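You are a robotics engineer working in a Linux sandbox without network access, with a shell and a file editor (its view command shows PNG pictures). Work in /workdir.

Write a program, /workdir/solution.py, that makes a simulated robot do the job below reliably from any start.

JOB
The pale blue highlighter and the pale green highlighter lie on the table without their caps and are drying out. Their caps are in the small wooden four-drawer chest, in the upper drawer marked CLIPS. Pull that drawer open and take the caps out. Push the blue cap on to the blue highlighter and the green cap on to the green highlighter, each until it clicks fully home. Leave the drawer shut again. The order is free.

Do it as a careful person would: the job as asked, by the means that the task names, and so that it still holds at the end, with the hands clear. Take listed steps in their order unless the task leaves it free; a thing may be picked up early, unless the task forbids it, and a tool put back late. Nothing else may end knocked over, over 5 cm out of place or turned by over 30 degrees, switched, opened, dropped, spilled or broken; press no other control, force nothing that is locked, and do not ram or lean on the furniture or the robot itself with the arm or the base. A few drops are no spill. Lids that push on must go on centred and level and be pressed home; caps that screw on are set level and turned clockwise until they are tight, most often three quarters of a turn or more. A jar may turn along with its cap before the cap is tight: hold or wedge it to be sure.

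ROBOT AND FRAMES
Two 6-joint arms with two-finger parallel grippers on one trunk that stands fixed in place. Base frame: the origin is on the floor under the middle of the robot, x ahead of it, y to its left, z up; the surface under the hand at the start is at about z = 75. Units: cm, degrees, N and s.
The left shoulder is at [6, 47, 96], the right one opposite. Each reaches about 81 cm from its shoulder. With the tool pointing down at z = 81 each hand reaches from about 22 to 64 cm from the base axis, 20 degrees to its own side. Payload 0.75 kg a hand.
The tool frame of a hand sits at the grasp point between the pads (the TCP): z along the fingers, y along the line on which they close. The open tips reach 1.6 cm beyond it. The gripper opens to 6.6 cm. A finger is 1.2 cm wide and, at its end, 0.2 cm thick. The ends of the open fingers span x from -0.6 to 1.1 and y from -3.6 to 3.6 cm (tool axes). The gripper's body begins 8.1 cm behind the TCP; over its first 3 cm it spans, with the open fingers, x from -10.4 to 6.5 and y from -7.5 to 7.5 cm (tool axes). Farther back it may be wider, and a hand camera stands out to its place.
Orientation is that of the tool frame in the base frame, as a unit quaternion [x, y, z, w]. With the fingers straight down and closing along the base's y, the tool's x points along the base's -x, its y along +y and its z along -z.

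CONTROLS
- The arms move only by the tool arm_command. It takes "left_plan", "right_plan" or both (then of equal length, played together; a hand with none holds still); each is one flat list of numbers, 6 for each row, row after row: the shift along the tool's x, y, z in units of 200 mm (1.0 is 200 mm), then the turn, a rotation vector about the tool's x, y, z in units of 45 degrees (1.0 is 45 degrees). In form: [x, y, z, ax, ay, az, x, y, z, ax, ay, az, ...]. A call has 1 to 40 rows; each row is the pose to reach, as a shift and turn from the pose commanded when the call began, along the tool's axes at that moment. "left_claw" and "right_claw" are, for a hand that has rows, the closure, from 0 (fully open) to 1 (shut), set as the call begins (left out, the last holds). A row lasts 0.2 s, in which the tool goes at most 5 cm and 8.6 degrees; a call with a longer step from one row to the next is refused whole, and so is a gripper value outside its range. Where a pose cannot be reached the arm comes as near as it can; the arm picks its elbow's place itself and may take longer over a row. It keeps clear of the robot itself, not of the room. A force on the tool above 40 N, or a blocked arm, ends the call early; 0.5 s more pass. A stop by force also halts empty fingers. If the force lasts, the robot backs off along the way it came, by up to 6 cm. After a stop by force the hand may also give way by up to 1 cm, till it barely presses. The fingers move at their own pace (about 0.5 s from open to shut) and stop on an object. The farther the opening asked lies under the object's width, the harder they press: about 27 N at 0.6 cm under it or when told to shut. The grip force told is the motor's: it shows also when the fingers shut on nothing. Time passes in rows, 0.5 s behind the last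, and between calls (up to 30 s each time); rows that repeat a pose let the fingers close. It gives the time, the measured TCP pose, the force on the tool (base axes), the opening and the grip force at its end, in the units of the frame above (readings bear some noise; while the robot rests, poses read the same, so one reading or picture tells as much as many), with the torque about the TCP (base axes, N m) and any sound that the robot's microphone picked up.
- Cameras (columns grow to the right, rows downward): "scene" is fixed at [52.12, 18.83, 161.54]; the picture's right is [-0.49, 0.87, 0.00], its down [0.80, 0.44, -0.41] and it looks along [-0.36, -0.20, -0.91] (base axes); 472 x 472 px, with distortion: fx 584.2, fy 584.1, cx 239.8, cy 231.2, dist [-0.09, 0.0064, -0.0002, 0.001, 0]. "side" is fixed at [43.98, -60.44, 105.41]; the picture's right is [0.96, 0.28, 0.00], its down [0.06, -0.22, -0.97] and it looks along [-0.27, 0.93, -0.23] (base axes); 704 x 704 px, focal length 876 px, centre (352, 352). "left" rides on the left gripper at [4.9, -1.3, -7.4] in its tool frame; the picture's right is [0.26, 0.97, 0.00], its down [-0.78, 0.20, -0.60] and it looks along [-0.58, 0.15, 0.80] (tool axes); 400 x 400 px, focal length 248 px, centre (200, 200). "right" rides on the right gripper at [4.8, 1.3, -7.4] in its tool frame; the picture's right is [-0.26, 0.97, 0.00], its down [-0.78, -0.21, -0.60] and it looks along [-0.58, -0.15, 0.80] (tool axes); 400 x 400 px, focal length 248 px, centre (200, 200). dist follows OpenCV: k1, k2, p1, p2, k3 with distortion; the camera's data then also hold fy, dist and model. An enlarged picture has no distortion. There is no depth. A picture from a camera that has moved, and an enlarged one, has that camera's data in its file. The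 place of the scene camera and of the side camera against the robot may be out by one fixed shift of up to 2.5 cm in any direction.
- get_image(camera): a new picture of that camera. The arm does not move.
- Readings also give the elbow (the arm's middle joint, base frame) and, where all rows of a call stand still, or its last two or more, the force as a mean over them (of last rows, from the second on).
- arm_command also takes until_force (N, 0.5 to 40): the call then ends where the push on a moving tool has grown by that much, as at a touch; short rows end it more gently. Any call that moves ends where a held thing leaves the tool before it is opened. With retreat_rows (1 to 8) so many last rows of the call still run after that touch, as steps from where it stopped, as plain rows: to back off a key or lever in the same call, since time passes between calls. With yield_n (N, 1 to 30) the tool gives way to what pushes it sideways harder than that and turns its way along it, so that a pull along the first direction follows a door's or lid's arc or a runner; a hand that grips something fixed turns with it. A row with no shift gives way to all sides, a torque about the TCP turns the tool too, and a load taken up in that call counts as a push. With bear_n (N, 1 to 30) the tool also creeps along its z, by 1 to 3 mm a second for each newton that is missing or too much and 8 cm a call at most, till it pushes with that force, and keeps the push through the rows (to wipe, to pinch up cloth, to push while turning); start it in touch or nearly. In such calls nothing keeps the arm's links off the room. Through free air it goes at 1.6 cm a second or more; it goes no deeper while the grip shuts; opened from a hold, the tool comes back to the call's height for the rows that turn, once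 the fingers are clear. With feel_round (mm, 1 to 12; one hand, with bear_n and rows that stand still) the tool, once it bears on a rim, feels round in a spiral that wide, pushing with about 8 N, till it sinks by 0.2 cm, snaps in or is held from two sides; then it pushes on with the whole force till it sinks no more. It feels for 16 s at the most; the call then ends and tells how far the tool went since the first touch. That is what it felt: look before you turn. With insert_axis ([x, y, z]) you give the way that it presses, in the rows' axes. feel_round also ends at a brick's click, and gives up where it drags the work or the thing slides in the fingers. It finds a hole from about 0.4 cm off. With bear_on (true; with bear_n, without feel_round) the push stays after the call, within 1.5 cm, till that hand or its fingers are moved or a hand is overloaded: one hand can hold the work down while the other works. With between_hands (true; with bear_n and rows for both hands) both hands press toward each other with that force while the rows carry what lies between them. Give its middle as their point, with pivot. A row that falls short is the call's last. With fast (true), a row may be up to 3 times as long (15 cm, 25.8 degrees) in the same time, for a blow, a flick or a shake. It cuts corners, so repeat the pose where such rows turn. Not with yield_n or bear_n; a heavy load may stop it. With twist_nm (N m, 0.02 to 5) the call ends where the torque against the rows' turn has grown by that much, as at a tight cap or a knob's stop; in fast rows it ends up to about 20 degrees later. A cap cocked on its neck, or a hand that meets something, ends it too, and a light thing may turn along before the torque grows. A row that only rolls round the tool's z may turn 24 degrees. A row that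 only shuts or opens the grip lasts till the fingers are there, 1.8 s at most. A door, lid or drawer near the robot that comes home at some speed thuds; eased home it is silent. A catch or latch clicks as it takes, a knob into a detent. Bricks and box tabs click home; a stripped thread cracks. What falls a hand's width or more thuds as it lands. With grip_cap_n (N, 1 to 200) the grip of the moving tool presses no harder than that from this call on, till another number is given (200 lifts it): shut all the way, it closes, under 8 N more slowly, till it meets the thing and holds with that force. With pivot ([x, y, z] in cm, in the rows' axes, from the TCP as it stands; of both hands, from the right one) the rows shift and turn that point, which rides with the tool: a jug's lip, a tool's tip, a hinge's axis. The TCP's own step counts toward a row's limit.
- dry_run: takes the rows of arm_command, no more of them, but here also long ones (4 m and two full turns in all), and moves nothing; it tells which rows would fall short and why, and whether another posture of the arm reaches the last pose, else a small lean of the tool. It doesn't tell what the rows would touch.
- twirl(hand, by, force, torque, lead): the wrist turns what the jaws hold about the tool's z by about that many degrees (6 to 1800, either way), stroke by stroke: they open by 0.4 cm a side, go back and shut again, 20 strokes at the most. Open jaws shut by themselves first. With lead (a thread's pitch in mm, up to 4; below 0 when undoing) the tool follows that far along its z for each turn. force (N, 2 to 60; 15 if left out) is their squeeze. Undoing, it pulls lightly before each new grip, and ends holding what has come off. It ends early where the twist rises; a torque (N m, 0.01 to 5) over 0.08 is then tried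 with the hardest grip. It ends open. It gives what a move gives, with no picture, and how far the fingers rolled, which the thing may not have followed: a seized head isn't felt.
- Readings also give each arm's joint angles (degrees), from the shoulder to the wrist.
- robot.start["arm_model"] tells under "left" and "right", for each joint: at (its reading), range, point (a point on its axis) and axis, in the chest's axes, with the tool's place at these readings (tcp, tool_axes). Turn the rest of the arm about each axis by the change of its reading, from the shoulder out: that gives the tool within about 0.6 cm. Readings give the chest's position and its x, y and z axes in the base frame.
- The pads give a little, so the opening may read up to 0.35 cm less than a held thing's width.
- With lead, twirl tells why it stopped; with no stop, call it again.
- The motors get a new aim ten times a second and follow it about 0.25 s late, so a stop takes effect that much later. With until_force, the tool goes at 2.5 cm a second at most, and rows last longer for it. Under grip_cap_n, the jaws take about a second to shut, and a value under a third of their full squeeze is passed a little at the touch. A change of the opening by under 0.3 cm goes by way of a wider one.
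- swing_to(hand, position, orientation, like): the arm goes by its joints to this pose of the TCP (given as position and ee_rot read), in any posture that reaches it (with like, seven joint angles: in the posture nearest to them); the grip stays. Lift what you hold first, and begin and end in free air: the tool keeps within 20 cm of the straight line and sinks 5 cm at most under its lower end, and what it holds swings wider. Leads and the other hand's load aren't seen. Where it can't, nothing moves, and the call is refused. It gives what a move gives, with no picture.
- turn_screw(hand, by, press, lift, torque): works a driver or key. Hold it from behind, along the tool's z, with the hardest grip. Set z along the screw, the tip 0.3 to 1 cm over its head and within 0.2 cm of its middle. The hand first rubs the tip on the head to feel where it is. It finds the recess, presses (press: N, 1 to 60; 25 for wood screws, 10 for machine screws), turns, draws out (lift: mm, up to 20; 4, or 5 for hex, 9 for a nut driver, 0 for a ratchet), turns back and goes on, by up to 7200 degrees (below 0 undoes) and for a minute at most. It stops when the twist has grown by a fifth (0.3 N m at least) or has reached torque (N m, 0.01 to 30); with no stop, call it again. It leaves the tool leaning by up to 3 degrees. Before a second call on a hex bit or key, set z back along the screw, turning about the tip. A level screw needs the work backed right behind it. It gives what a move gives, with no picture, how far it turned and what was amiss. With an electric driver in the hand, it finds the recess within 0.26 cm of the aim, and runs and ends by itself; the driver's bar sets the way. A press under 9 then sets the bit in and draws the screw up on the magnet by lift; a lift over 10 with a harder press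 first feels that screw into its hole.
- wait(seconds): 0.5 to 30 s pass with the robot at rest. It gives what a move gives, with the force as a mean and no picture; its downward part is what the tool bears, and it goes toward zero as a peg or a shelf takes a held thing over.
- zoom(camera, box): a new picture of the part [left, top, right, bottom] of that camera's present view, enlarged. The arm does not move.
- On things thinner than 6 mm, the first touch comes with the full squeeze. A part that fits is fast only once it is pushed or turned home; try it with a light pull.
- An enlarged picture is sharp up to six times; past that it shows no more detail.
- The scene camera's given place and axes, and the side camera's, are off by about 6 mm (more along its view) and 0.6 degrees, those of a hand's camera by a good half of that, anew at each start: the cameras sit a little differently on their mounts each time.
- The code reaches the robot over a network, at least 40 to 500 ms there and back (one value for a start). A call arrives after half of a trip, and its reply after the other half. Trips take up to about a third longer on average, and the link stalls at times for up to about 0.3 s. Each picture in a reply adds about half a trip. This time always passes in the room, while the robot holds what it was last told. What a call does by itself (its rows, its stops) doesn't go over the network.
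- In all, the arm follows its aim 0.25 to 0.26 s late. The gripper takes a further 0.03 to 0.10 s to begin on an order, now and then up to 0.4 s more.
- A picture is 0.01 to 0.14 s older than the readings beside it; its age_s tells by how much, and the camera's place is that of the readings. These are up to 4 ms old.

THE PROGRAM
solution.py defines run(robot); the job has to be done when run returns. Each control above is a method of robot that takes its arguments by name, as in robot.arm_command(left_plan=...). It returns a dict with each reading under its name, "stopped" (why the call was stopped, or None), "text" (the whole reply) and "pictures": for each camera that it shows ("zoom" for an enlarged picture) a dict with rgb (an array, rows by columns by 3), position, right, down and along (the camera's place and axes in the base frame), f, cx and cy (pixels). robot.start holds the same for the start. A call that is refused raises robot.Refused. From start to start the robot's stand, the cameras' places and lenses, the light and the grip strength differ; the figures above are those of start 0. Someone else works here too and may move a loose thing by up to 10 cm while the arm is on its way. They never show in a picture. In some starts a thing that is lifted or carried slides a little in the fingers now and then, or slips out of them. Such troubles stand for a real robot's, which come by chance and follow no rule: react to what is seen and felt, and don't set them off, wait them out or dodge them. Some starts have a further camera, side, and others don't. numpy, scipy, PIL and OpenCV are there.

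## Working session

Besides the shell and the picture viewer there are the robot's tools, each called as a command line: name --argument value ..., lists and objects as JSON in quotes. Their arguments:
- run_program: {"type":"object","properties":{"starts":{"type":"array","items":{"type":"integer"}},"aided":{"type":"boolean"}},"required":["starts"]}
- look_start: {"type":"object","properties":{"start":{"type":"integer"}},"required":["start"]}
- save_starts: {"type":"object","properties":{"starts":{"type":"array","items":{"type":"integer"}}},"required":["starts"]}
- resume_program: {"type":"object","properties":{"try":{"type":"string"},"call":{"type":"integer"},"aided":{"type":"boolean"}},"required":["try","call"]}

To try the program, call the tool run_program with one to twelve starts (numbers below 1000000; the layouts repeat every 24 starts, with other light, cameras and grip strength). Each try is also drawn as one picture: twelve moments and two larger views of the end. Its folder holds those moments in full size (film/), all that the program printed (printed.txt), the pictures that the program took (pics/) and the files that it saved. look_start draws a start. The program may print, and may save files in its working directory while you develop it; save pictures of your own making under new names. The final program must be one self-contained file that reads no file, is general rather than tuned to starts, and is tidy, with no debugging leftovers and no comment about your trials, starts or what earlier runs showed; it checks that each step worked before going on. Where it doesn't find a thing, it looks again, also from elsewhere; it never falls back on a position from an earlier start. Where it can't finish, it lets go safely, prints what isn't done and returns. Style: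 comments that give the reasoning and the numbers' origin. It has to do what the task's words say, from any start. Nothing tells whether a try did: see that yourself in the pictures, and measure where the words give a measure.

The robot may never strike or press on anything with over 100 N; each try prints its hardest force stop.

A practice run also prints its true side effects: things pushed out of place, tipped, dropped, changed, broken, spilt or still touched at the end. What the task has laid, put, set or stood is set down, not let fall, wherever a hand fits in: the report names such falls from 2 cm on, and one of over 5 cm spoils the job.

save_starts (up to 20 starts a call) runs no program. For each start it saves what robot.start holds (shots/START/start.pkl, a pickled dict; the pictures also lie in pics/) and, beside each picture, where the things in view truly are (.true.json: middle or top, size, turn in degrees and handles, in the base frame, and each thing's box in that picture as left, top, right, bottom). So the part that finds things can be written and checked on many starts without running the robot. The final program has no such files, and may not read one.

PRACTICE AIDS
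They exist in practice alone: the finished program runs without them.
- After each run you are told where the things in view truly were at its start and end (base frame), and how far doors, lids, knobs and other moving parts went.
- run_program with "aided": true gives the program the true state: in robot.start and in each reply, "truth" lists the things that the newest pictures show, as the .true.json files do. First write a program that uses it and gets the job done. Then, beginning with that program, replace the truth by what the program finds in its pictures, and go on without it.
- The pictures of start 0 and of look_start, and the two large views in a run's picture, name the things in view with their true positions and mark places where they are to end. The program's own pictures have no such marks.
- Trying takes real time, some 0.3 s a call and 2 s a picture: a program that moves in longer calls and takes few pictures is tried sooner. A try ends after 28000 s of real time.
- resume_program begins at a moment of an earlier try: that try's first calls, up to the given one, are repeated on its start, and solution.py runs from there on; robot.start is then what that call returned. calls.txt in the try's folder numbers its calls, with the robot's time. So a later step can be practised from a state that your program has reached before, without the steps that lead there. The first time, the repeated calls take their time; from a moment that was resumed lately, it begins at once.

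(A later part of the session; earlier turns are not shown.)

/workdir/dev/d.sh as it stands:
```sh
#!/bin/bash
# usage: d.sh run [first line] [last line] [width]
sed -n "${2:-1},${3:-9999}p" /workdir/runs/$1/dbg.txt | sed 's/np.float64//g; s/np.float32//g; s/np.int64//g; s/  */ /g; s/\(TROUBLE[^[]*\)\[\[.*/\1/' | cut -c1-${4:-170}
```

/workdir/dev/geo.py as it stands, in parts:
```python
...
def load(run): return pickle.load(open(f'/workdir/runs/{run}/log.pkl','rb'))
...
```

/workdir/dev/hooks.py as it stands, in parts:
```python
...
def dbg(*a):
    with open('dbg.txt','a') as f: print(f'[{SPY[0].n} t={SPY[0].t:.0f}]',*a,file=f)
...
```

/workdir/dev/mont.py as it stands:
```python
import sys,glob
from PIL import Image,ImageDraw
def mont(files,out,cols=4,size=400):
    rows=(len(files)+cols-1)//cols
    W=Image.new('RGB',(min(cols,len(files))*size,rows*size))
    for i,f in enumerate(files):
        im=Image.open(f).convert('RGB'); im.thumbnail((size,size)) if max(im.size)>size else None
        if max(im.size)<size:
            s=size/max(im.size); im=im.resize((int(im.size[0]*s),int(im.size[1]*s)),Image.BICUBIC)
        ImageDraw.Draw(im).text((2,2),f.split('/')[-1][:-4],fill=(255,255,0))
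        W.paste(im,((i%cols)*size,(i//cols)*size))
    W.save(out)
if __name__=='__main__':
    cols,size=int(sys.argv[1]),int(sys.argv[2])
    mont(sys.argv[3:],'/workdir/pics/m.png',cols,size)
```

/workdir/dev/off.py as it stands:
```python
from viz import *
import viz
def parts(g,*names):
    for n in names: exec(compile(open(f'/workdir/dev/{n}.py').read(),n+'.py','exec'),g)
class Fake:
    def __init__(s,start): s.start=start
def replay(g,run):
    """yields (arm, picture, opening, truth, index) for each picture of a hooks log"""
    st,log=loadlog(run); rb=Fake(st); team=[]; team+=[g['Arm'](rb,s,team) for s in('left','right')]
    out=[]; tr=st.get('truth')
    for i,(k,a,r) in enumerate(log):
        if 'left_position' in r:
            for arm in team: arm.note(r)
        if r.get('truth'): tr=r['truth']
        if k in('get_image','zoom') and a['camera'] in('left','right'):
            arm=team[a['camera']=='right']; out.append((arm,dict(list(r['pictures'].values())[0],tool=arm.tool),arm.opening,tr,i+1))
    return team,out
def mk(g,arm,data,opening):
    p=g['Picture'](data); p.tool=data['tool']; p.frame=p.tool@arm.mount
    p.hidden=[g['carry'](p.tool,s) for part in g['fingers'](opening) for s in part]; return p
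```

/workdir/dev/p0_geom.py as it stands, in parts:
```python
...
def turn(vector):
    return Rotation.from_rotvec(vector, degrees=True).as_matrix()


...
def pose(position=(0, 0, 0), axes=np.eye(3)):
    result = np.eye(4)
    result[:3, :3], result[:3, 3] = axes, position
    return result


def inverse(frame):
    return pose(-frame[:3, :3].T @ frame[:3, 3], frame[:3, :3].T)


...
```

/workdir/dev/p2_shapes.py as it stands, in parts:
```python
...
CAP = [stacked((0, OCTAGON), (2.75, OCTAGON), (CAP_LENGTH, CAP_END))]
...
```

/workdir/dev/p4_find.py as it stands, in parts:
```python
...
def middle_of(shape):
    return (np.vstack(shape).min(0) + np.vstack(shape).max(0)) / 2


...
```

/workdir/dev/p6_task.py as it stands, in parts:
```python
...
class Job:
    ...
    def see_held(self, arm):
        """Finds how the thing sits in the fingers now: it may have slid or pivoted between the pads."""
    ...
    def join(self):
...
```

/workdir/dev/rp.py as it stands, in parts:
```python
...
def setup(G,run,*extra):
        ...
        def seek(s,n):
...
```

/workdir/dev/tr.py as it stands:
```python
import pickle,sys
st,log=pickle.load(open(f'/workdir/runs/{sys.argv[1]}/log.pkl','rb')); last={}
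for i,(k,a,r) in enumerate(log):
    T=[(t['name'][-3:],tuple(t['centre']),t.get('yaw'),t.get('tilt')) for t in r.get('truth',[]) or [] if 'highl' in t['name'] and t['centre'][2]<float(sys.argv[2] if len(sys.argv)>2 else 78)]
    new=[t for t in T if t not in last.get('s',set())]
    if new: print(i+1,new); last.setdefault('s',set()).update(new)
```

```bash
cd /workdir/dev && n=$(grep -n "practice" ../runs/027_start3/dbg.txt | cut -d: -f1); ./d.sh 027_start3 $n 999 150 | grep -v "miss \|joint\|held" | cut -c1-150 | head -120
```

```text
[93 t=116] TROUBLE (practice drop) greet
[94 t=122] SOUND heard thud
[96 t=125] TROUBLE it slipped out of the left hand 
[98 t=127] travel left 3.0 [(3.9)]
[99 t=134] travel right 3.0 [(3.3)]
[100 t=136] TROUBLE it slipped out of the right hand 
[102 t=137] travel right 3.0 [(4.4)]
[105 t=141] table right 1 True [ 25.53 -16.87 75.69] [-0.49 -0.87 -0. ] 0.75 20 nan
[105 t=141] travel right 3.0 [(8.0)]
[108 t=145] table right 4 False [ 43.45 -13.69 76.2 ] [ 0.02 1. -0. ] 0.98 49 -0.19
[108 t=145] travel right 2.1 [(2.4)]
[111 t=150] table right 4 False [ 27.06 -13.87 75.78] [ 0.51 0.86 -0.02] 1.0 42 0.05
[111 t=150] travel right 2.1 [(2.4)]
[114 t=155] table right 4 False [ 43.8 -14.18 75.93] [ 0.02 1. -0. ] 0.96 54 -0.17
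[114 t=155] table right 4 False [ 27.48 -14.55 75.63] [ 0.52 0.85 -0. ] 0.98 46 0.02
[114 t=155] travel right 3.0 [(12.8)]
[117 t=160] table right 4 False [ 43.59 -13.82 75.97] [0.02 1. 0. ] 0.98 47 -0.17
[117 t=160] travel left 3.0 [(6.9)]
[120 t=165] chest [38.71 11.43 75.23 -0.25 -1.64 -0.75] 10.77 0.9
[121 t=165] cap [ 7.5 -4.19 10.11] [-0.03 0.01 1. ] 0.98 -0.15
[121 t=165] travel right 3.0 [(13.4)]
[124 t=172] travel right 3.0 [(20.8)]
[127 t=177] table right 1 True [ 48.23 -73.55 75.63] [-1. 0.02 -0.01] 0.74 19 -0.09
[127 t=177] travel left 3.0 [(5.4)]
[130 t=183] chest [38.43 10.73 75.12 -0.8 -0.87 -1.58] 10.93 0.85
[133 t=188] chest [38.44 10.84 75.12 -0.67 -1.14 -1.56] 10.9 1.0
[136 t=191] chest [38.34 10.88 75. -0.7 -0.8 -1.66] 10.9 1.0
[139 t=193] chest [38.35 10.92 74.98 -0.68 -0.82 -1.6 ] 10.9 1.0
[142 t=204] slid [11.09 -0.25 0.08 -0.04 0.37 0.58] 1.44
[146 t=208] chest [38.6 10.88 75. -0.7 -1.1 -0.93] 0.02 0.96
[146 t=208] travel left 3.0 [(4.1)]
[149 t=214] table left 1 False [ 43.65 -15.96 75.5 ] [ 0.03 -1. -0.06] 0.85 27 -0.1
[149 t=214] table left 4 False [ 27.15 -15.73 75.6 ] [ 0.52 0.86 -0.01] 0.83 24 0.05
[149 t=214] travel left 3.0 [(10.5)]
[152 t=218] TROUBLE the blue cap was not found 
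[154 t=220] travel right 3.0 [(13.6)]
[157 t=224] table right 1 True [ 25.67 -16.57 75.72] [0.5 0.87 0. ] 0.75 20 0.01
[157 t=224] travel right 3.0 [(12.0)]
[160 t=228] table right 4 False [ 43.47 -13.71 76.19] [ 0.02 1. -0. ] 1.0 48 -0.19
[160 t=228] travel right 3.0 [(8.3)]
[163 t=232] table right 1 True [ 24.96 -17.36 75.68] [-0.51 -0.86 -0. ] 0.89 19 0.05
[164 t=232] examine [0.25 0.25 0.42] [-0.51 -0.86 -0. ] 145 [0.86 0.64 0.53 0.52 0.78 0.52 0.49 0.66]
[164 t=232] grip right (((0.0), (30.0), (0.0)), (0.72)) 3.4
[164 t=232] travel right 1.2 [(0.1), (1.5)]
[168 t=243] track [ 26.67 -14.13 74.89] 0.79 100 0.08
[171 t=247] track [ 27.25 -12.91 75.35] 0.84 214 0.11
[174 t=249] track [ 27.16 -13.04 75.35] 0.75 291 0.11
[177 t=252] track [ 27.58 -13.35 75.58] 0.67 255 0.1
[180 t=255] track [ 27.87 -13.56 75.3 ] 0.59 279 0.11
[183 t=257] track [ 28.13 -13.73 75.02] 0.59 286 0.11
[184 t=264] shut 2.74
[186 t=267] TROUBLE the fingers missed it 
[188 t=269] travel right -2.6 [(-2.3)]
[191 t=276] table right 4 False [ 43.8 -14.04 75.81] [0.02 1. 0. ] 0.96 54 -0.17
[191 t=276] table right 1 True [ 26.97 -18.18 75.7 ] [0.49 0.87 0. ] 0.71 21 0.05
[191 t=276] travel right 3.0 [(12.2)]
[194 t=282] table right 4 False [ 43.41 -13.73 76.22] [ 0.02 1. -0. ] 1.0 50 -0.19
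[194 t=282] travel right 3.0 [(8.3)]
[197 t=286] table right 1 True [ 27.12 -17.11 75.57] [ 0.5 0.86 -0. ] 0.79 19 0.06
[197 t=286] travel right 3.0 [(8.4)]
[200 t=290] table right 4 False [ 43.75 -14.18 75.97] [ 0.02 1. -0. ] 0.96 53 -0.18
[200 t=290] table right 1 True [ 26.78 -18.86 75.71] [0.49 0.87 0. ] 0.85 20 0.01
[201 t=290] examine [0.63 0.1 2.15] [-0.49 -0.87 0.01] -29 [0.67 0.73 0.6 0.76 0.74 0.8 0.71 0.77]
[201 t=290] grip right (((0.0), (30.0), (0.0)), (0.79)) 3.4
[201 t=290] travel right 0.9 [(1.2)]
[204 t=301] track [ 27.72 -15.42 76.46] 0.89 108 0.08
[207 t=304] track [ 27.76 -15.11 76.17] 0.79 218 0.11
[210 t=307] track [ 27.53 -15.47 75.98] 0.68 285 0.11
[213 t=310] track [ 27.27 -15.93 75.82] 0.7 261 0.1
[216 t=312] track [ 27.38 -15.56 76.09] 0.7 302 0.11
[219 t=315] track [ 27.36 -15.59 76.1 ] 0.7 296 0.11
[220 t=317] shut 0.0
[222 t=320] TROUBLE the fingers missed it 
[224 t=322] travel right -1.0 [(-0.7)]
[227 t=329] table right 4 False [ 28.94 -15.72 75.94] [0.55 0.84 0.01] 1.0 49 0.06
[227 t=329] table right 1 True [ 27. -13.49 75.79] [ 0.53 0.85 -0. ] 1.0 22 0.02
[228 t=329] examine [ 0.06 -0. -0.04] [-0.53 -0.84 -0.03] 73 [0.78 0.82 0.78 0.75 0.87 0.73 0.83 0.72]
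[228 t=329] grip right (((0.0), (20.0), (0.0)), (0.19)) 2.4
[228 t=329] travel right -0.3 [(-0.0)]
[231 t=340] track [ 26.1 -13.34 75.54] 0.94 86 0.08
[234 t=343] track [ 25.96 -13.45 75.32] 0.87 206 0.08
[237 t=346] track [ 25.93 -13.51 75.18] 0.83 269 0.1
[240 t=349] track [ 25.82 -13.61 75.25] 0.81 268 0.11
[241 t=351] shut 1.37
[244 t=354] meet [-10. -22. 11. 0. 35. 1.01]
[244 t=354] travel right 1.4 [(0.3), (0.3), (1.6)]
[246 t=363] travel left 3.0 [(6.5)]
[250 t=371] greet [ 0.36 -0.33 0.47 -2.17 -0.43 1.27] [0.87] [323]
[251 t=371] track [28.35 -9.83 87.35] 0.83 161 0.06
[254 t=381] track [28.24 -9.99 87.32] 0.74 194 0.11
[257 t=384] track [28.2 -9.99 87.31] 0.71 203 0.1
[260 t=386] track [28.17 -9.98 87.34] 0.81 221 0.09
[261 t=388] shut 1.37
[263 t=393] travel left 3.0 [(3.3)]
[264 t=400] travel right 3.0 [(4.0)]
[267 t=404] table right 4 False [ 43.45 -13.74 76. ] [ 0.02 1. -0. ] 0.98 47 -0.19
[267 t=404] travel right 2.1 [(2.4)]
[270 t=408] table right 4 False [ 28.64 -15.05 75.9 ] [ 0.55 0.84 -0.01] 1.0 41 0.06
[270 t=408] grip right (((0.0), (20.0), (20.0)), (0.35)) 2.4
[270 t=408] travel right 2.4 [(2.7)]
[273 t=413] track [ 28.69 -15.86 76.04] 0.99 67 0.02
[276 t=416] track [ 28.59 -16.02 75.86] 0.99 101 0.06
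[279 t=419] track [ 28.47 -16.01 75.64] 0.95 111 0.08
[282 t=422] track [ 28.4 -16.07 75.6 ] 0.92 156 0.08
[285 t=424] track [ 28.42 -16.07 75.64] 0.93 165 0.08
[288 t=426] track [ 28.42 -16.05 75.63] 0.91 164 0.08
[289 t=428] shut 1.39
[293 t=431] meet [-10. -31. 11. 0. 25. 4.]
[293 t=431] travel right 1.0 [(1.3)]
[294 t=437] travel left 3.0 [(1.9), (4.2)]
[301 t=447] greet [ 0.15 -0.18 0.7 1.37 -0.55 1.07] [0.91] [490]
[330 t=486] SOUND heard snap
[331 t=487] force 12
[339 t=497] travel left 3.0 [(3.8)]
[340 t=505] travel right 3.0 [(3.4)]
[348 t=515] put 2.4 [-0.27 -0.06 0.01 -0.17 0.64 0.1 ]
[351 t=521] travel right 3.0 [(7.2)]
[354 t=524] table right 1 False [ 32.98 -13.11 76.24] [0.01 1. 0.01] 1.0 57 0.02
[354 t=524] laid [0.19 0.24 0.65] 0.8168507625955085
[354 t=524] travel right 3.0 [(8.8)]
```

```bash
cd /workdir && ls runs/027_start2/dbg | grep -v chest | sed -n '18,60p' | tr '\n' ' '; f=$(ls runs/027_start2/dbg/* | grep -v chest | sed -n '19,60p' | grep "examine\|track" | head -15); python3 dev/mont.py 5 320 $f
```

```text
026_held.jpg 032_pen.jpg 033_examine.jpg 034_track.jpg 035_held.jpg 036_pen.jpg 037_pen.jpg 038_examine.jpg 039_track.jpg 040_track.jpg 041_track.jpg 042_pen.jpg 043_pen.jpg 044_examine.jpg 045_track.jpg 046_pen.jpg 047_pen.jpg 048_examine.jpg 049_track.jpg 050_pen.jpg 051_pen.jpg 052_examine.jpg 053_track.jpg 054_pen.jpg 055_pen.jpg 056_examine.jpg 057_pen.jpg 058_pen.jpg 059_examine.jpg 060_track.jpg 061_track.jpg 062_track.jpg 063_track.jpg 064_track.jpg 065_track.jpg 066_held.jpg 067_held.jpg 068_greet.jpg 069_track.jpg 070_track.jpg 071_track.jpg 072_track.jpg 073_pen.jpg 
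```

View /workdir/pics/m.png

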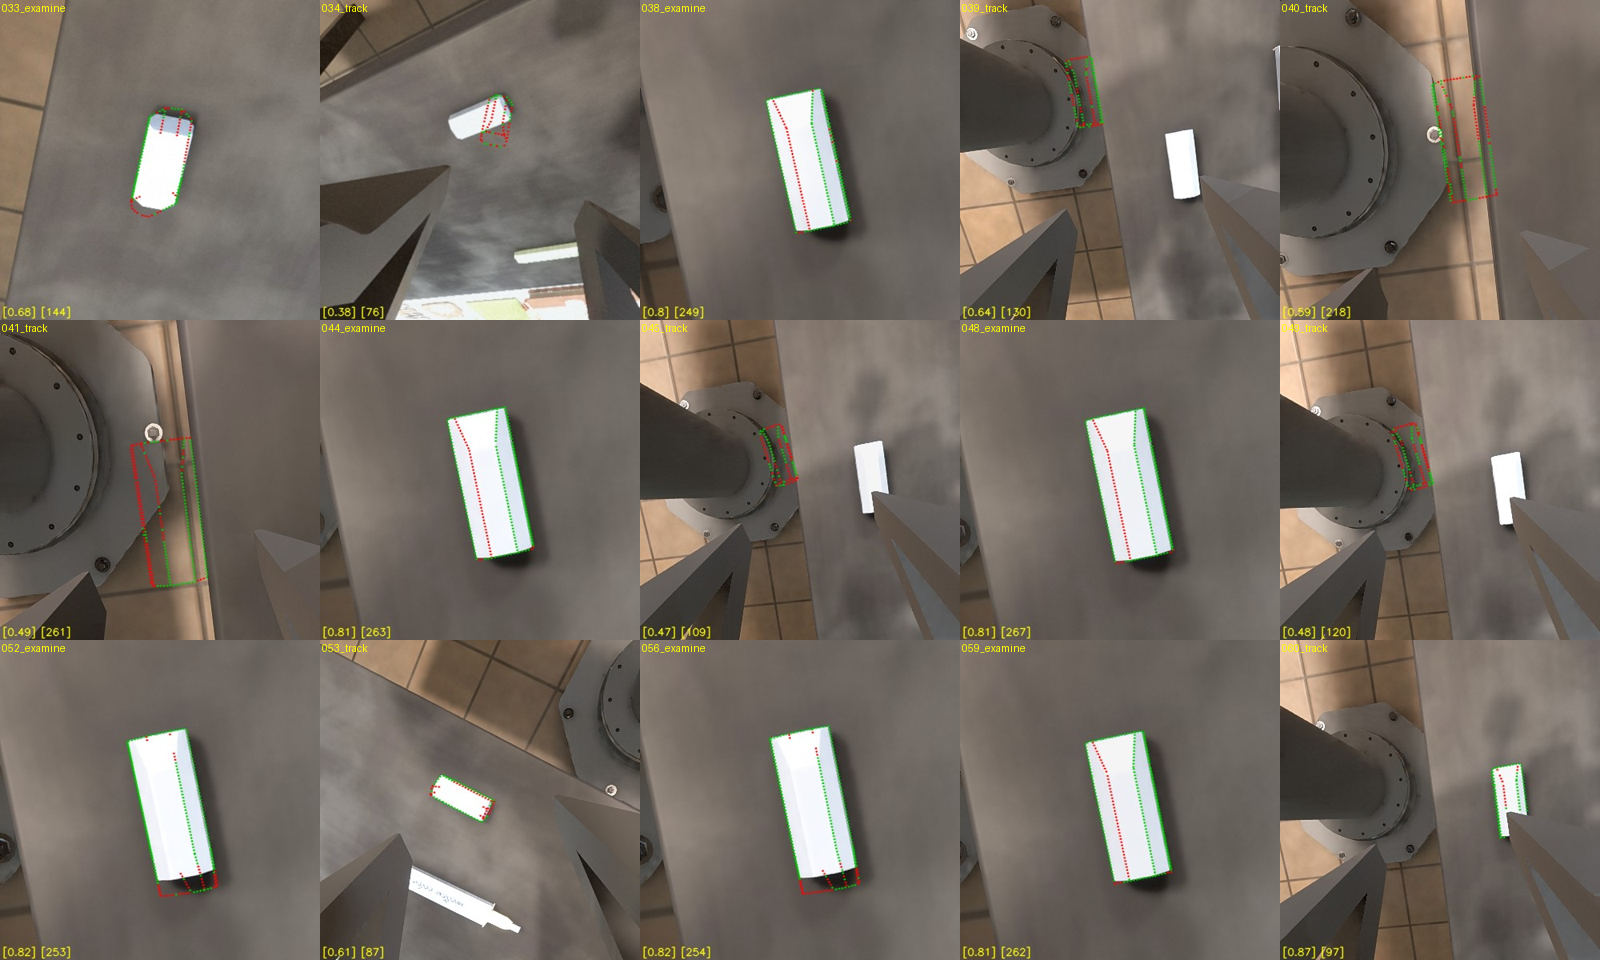

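```bash
cd /workdir && python3 - <<'EOF'
import pickle,numpy as np
np.set_printoptions(precision=1,suppress=True,linewidth=200)
st,log=pickle.load(open(f'/workdir/runs/027_start3/log.pkl','rb')); last=None
for i,(k,a,r) in enumerate(log):
    T=[(tuple(t['centre']),t['yaw']) for t in r.get('truth',[]) or [] if t['name']=='desk chest']
    if T and T!=last: print(i+1,k,[x for x in a if 'plan' in x],T,r.get('left_position'),r.get('right_position')); last=T
EOF
python3 dev/tr.py 027_start3 77 | cut -c1-150 | head -20; f=$(ls runs/027_start3/dbg/* | grep  "pen" | sed -n '3,14p'); python3 dev/mont.py 4 400 $f
```

```text
1 arm_command ['right_plan'] [((46.0, 11.7, 82.5), -90.0)] [32.09, 15.14, 105.06] [37.98, -19.96, 101.15]
37 arm_command ['left_plan'] [((45.9, 11.8, 82.5), -90.0)] [36.21, 5.21, 86.23] [37.85, -19.99, 101.44]
142 arm_command ['left_plan'] [((46.0, 11.7, 82.5), -90.0)] [36.61, 5.04, 86.37] [38.22, -45.58, 99.69]
172 arm_command ['right_plan'] [((46.0, 11.7, 82.5), -89.0)] [26.92, 25.74, 98.27] [28.36, -10.35, 78.72]
175 arm_command ['right_plan'] [((46.1, 11.7, 82.5), -89.0)] [26.92, 25.74, 98.27] [28.16, -10.91, 76.82]
186 arm_command ['right_plan'] [((46.4, 11.6, 82.5), -86.0)] [26.92, 25.73, 98.26] [29.61, -9.88, 82.86]
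189 arm_command ['right_plan'] [((47.1, 10.9, 82.5), -78.0)] [26.87, 25.76, 98.1] [28.01, -20.36, 99.78]
533 arm_command ['left_plan'] [((47.1, 10.9, 82.5), -77.0)] [39.32, 2.49, 86.42] [46.22, -16.15, 101.13]
534 arm_command ['left_plan'] [((47.2, 10.9, 82.5), -77.0)] [39.47, 2.27, 86.32] [46.22, -16.16, 101.16]
1 [('ter', (33.0, -14.4, 75.6), -90.0, 90), ('ter', (43.0, -14.4, 75.6), -90.0, 90)]
65 [('ter', (32.9, -14.4, 75.6), -94.0, 90)]
94 [('cap', (26.9, -14.1, 75.7), 165.0, 90)]
100 [('ter', (26.8, -15.2, 75.6), -54.0, 90), ('cap', (26.1, -13.6, 75.7), 148.0, 90)]
175 [('ter', (26.9, -15.2, 75.6), -43.0, 90), ('cap', (26.1, -13.6, 75.8), 152.0, 89)]
176 [('ter', (27.3, -15.4, 75.6), -125.0, 90), ('cap', (26.3, -13.7, 75.8), 160.0, 89)]
177 [('ter', (27.3, -15.4, 75.6), -60.0, 90)]
178 [('ter', (27.6, -15.6, 75.6), 49.0, 90), ('cap', (26.5, -14.0, 75.6), 49.0, 90)]
179 [('ter', (27.6, -15.6, 75.6), -33.0, 90), ('cap', (26.5, -14.0, 75.6), 140.0, 90)]
181 [('ter', (27.7, -15.7, 75.6), -22.0, 90), ('cap', (26.7, -14.2, 75.6), 94.0, 90)]
182 [('ter', (27.7, -15.7, 75.6), -37.0, 90), ('cap', (26.8, -14.3, 75.6), 142.0, 90)]
183 [('cap', (26.8, -14.3, 75.6), 126.0, 90)]
184 [('ter', (28.0, -16.1, 75.6), 23.0, 90), ('cap', (27.2, -14.6, 75.6), -137.0, 90)]
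185 [('ter', (28.0, -16.1, 75.6), -118.0, 90), ('cap', (27.1, -14.5, 75.6), 61.0, 90)]
186 [('ter', (28.1, -16.2, 75.6), -5.0, 90), ('cap', (27.2, -14.5, 75.6), 60.0, 90)]
211 [('cap', (27.2, -14.5, 75.6), -29.0, 90)]
212 [('cap', (27.2, -14.5, 75.6), -30.0, 90)]
214 [('cap', (27.0, -14.8, 75.6), -24.0, 90)]
215 [('cap', (27.0, -14.8, 75.6), -27.0, 90)]
217 [('cap', (27.0, -14.8, 75.6), -37.0, 90)]
```

View /workdir/pics/m.png

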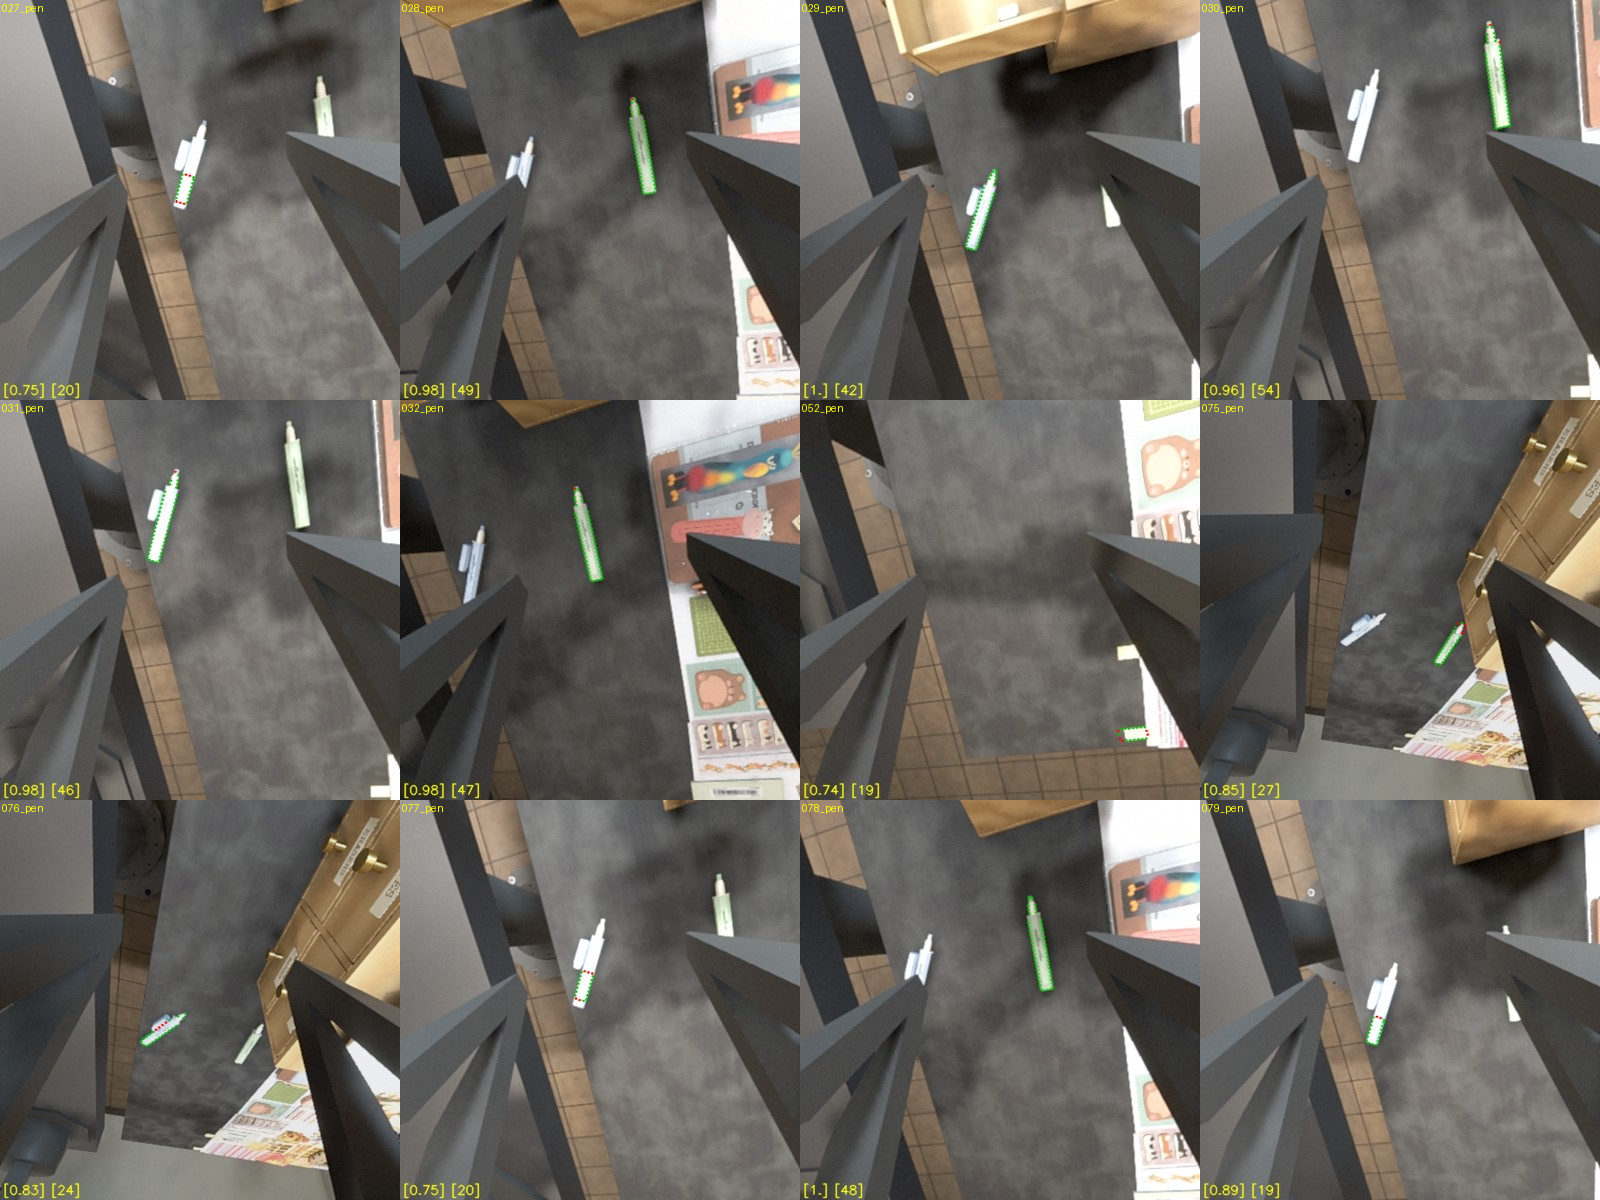

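```bash
cd /workdir/dev && cat > t36.py <<'EOF'
# see_held on caps: true way against flipped
from rp import *
import glob,re,time
G=globals()
for d in sorted(sum([glob.glob('/workdir/runs/'+a) for a in sys.argv[1:]],[])):
    run_=d.split('/')[-1]; j,rb,log=setup(G,run_); txt=open(d+'/dbg.txt').read(); G['dbg']=lambda *a:None; G['show']=lambda f,n:G.update(LAST=f); out=[]
    for m in list(re.finditer(r'\[(\d+) t=\d+\] held right',txt)):
        n=int(m.group(1)); rb.seek(n)
        if j.held[j.right][0] is not CAP or len(out)>5: continue
        r=[]
        for flip in (0,180):
            rb.seek(n); j.right.still=True; f=j.held[j.right][1]; mid=pose(middle_of(CAP))
            j.held[j.right]=CAP,f@mid@pose(axes=turn(X*flip))@inverse(mid); j.see_held(j.right); r.append(f'{LAST.share[0]:.2f}')
        out.append('/'.join(r))
    print(run_,out)
EOF
python3 t36.py '027_*'; for d in ../runs/026_* ../runs/027_* ../runs/025_*; do echo $(basename $d) $(grep -h "table right 4" $d/dbg.txt | head -2 | awk '{print $NF}') "|" $(grep -h -A3 "grip right" $d/dbg.txt | grep track | awk '{print $NF}'); done
```

```text
027_start0 ['0.89/0.66', '0.90/0.79', '0.90/0.79']
027_start1 ['0.77/0.62', '0.92/0.80', '0.96/0.78', '0.97/0.84', '0.95/0.85', '0.99/0.83']
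027_start2 ['0.89/0.85', '0.99/0.83']
027_start3 ['0.93/0.79', '0.90/0.84']
026_start13 0.11 -0.17 | 0.11 -0.16
026_start15 -0.17 0.09 | 0.07 -0.17
026_start18 -0.19 0.05 | 0.04 -0.17
026_start19 -0.2 0.03 | 0.06 -0.19 -0.18
026_start20 -0.19 0.08 | 0.07 -0.15
026_start21 0.03 -0.22 | 0.02 -0.21
026_start22 0.03 -0.24 | 0.02 -0.18
026_start23 -0.22 0.05 | 0.05 -0.2
027_start0 -0.1 0.15 | 0.1 0.1 0.09 -0.08 -0.15
027_start1 -0.15 0.14 | 0.04 0.1 0.05 -0.1
027_start2 0.07 -0.18 | 0.05 -0.1 -0.1 -0.1 0.06 0.02 0.04 -0.17
027_start3 -0.2 0.06 | 0.06 0.08 0.08 0.08 0.02 -0.17 -0.17
025_start1 -0.15 0.1 | 0.04 -0.1
025_start13 0.09 -0.18 | 0.07 0.03 0.08 -0.06
025_start14 -0.22 0.02 | 0.05 -0.19 -0.16
025_start15 -0.18 0.08 | 0.07 0.08 -0.14
025_start16 -0.16 0.03 | 0.04 -0.1
025_start17 -0.16 0.09 | 0.02 0.01 -0.11
```

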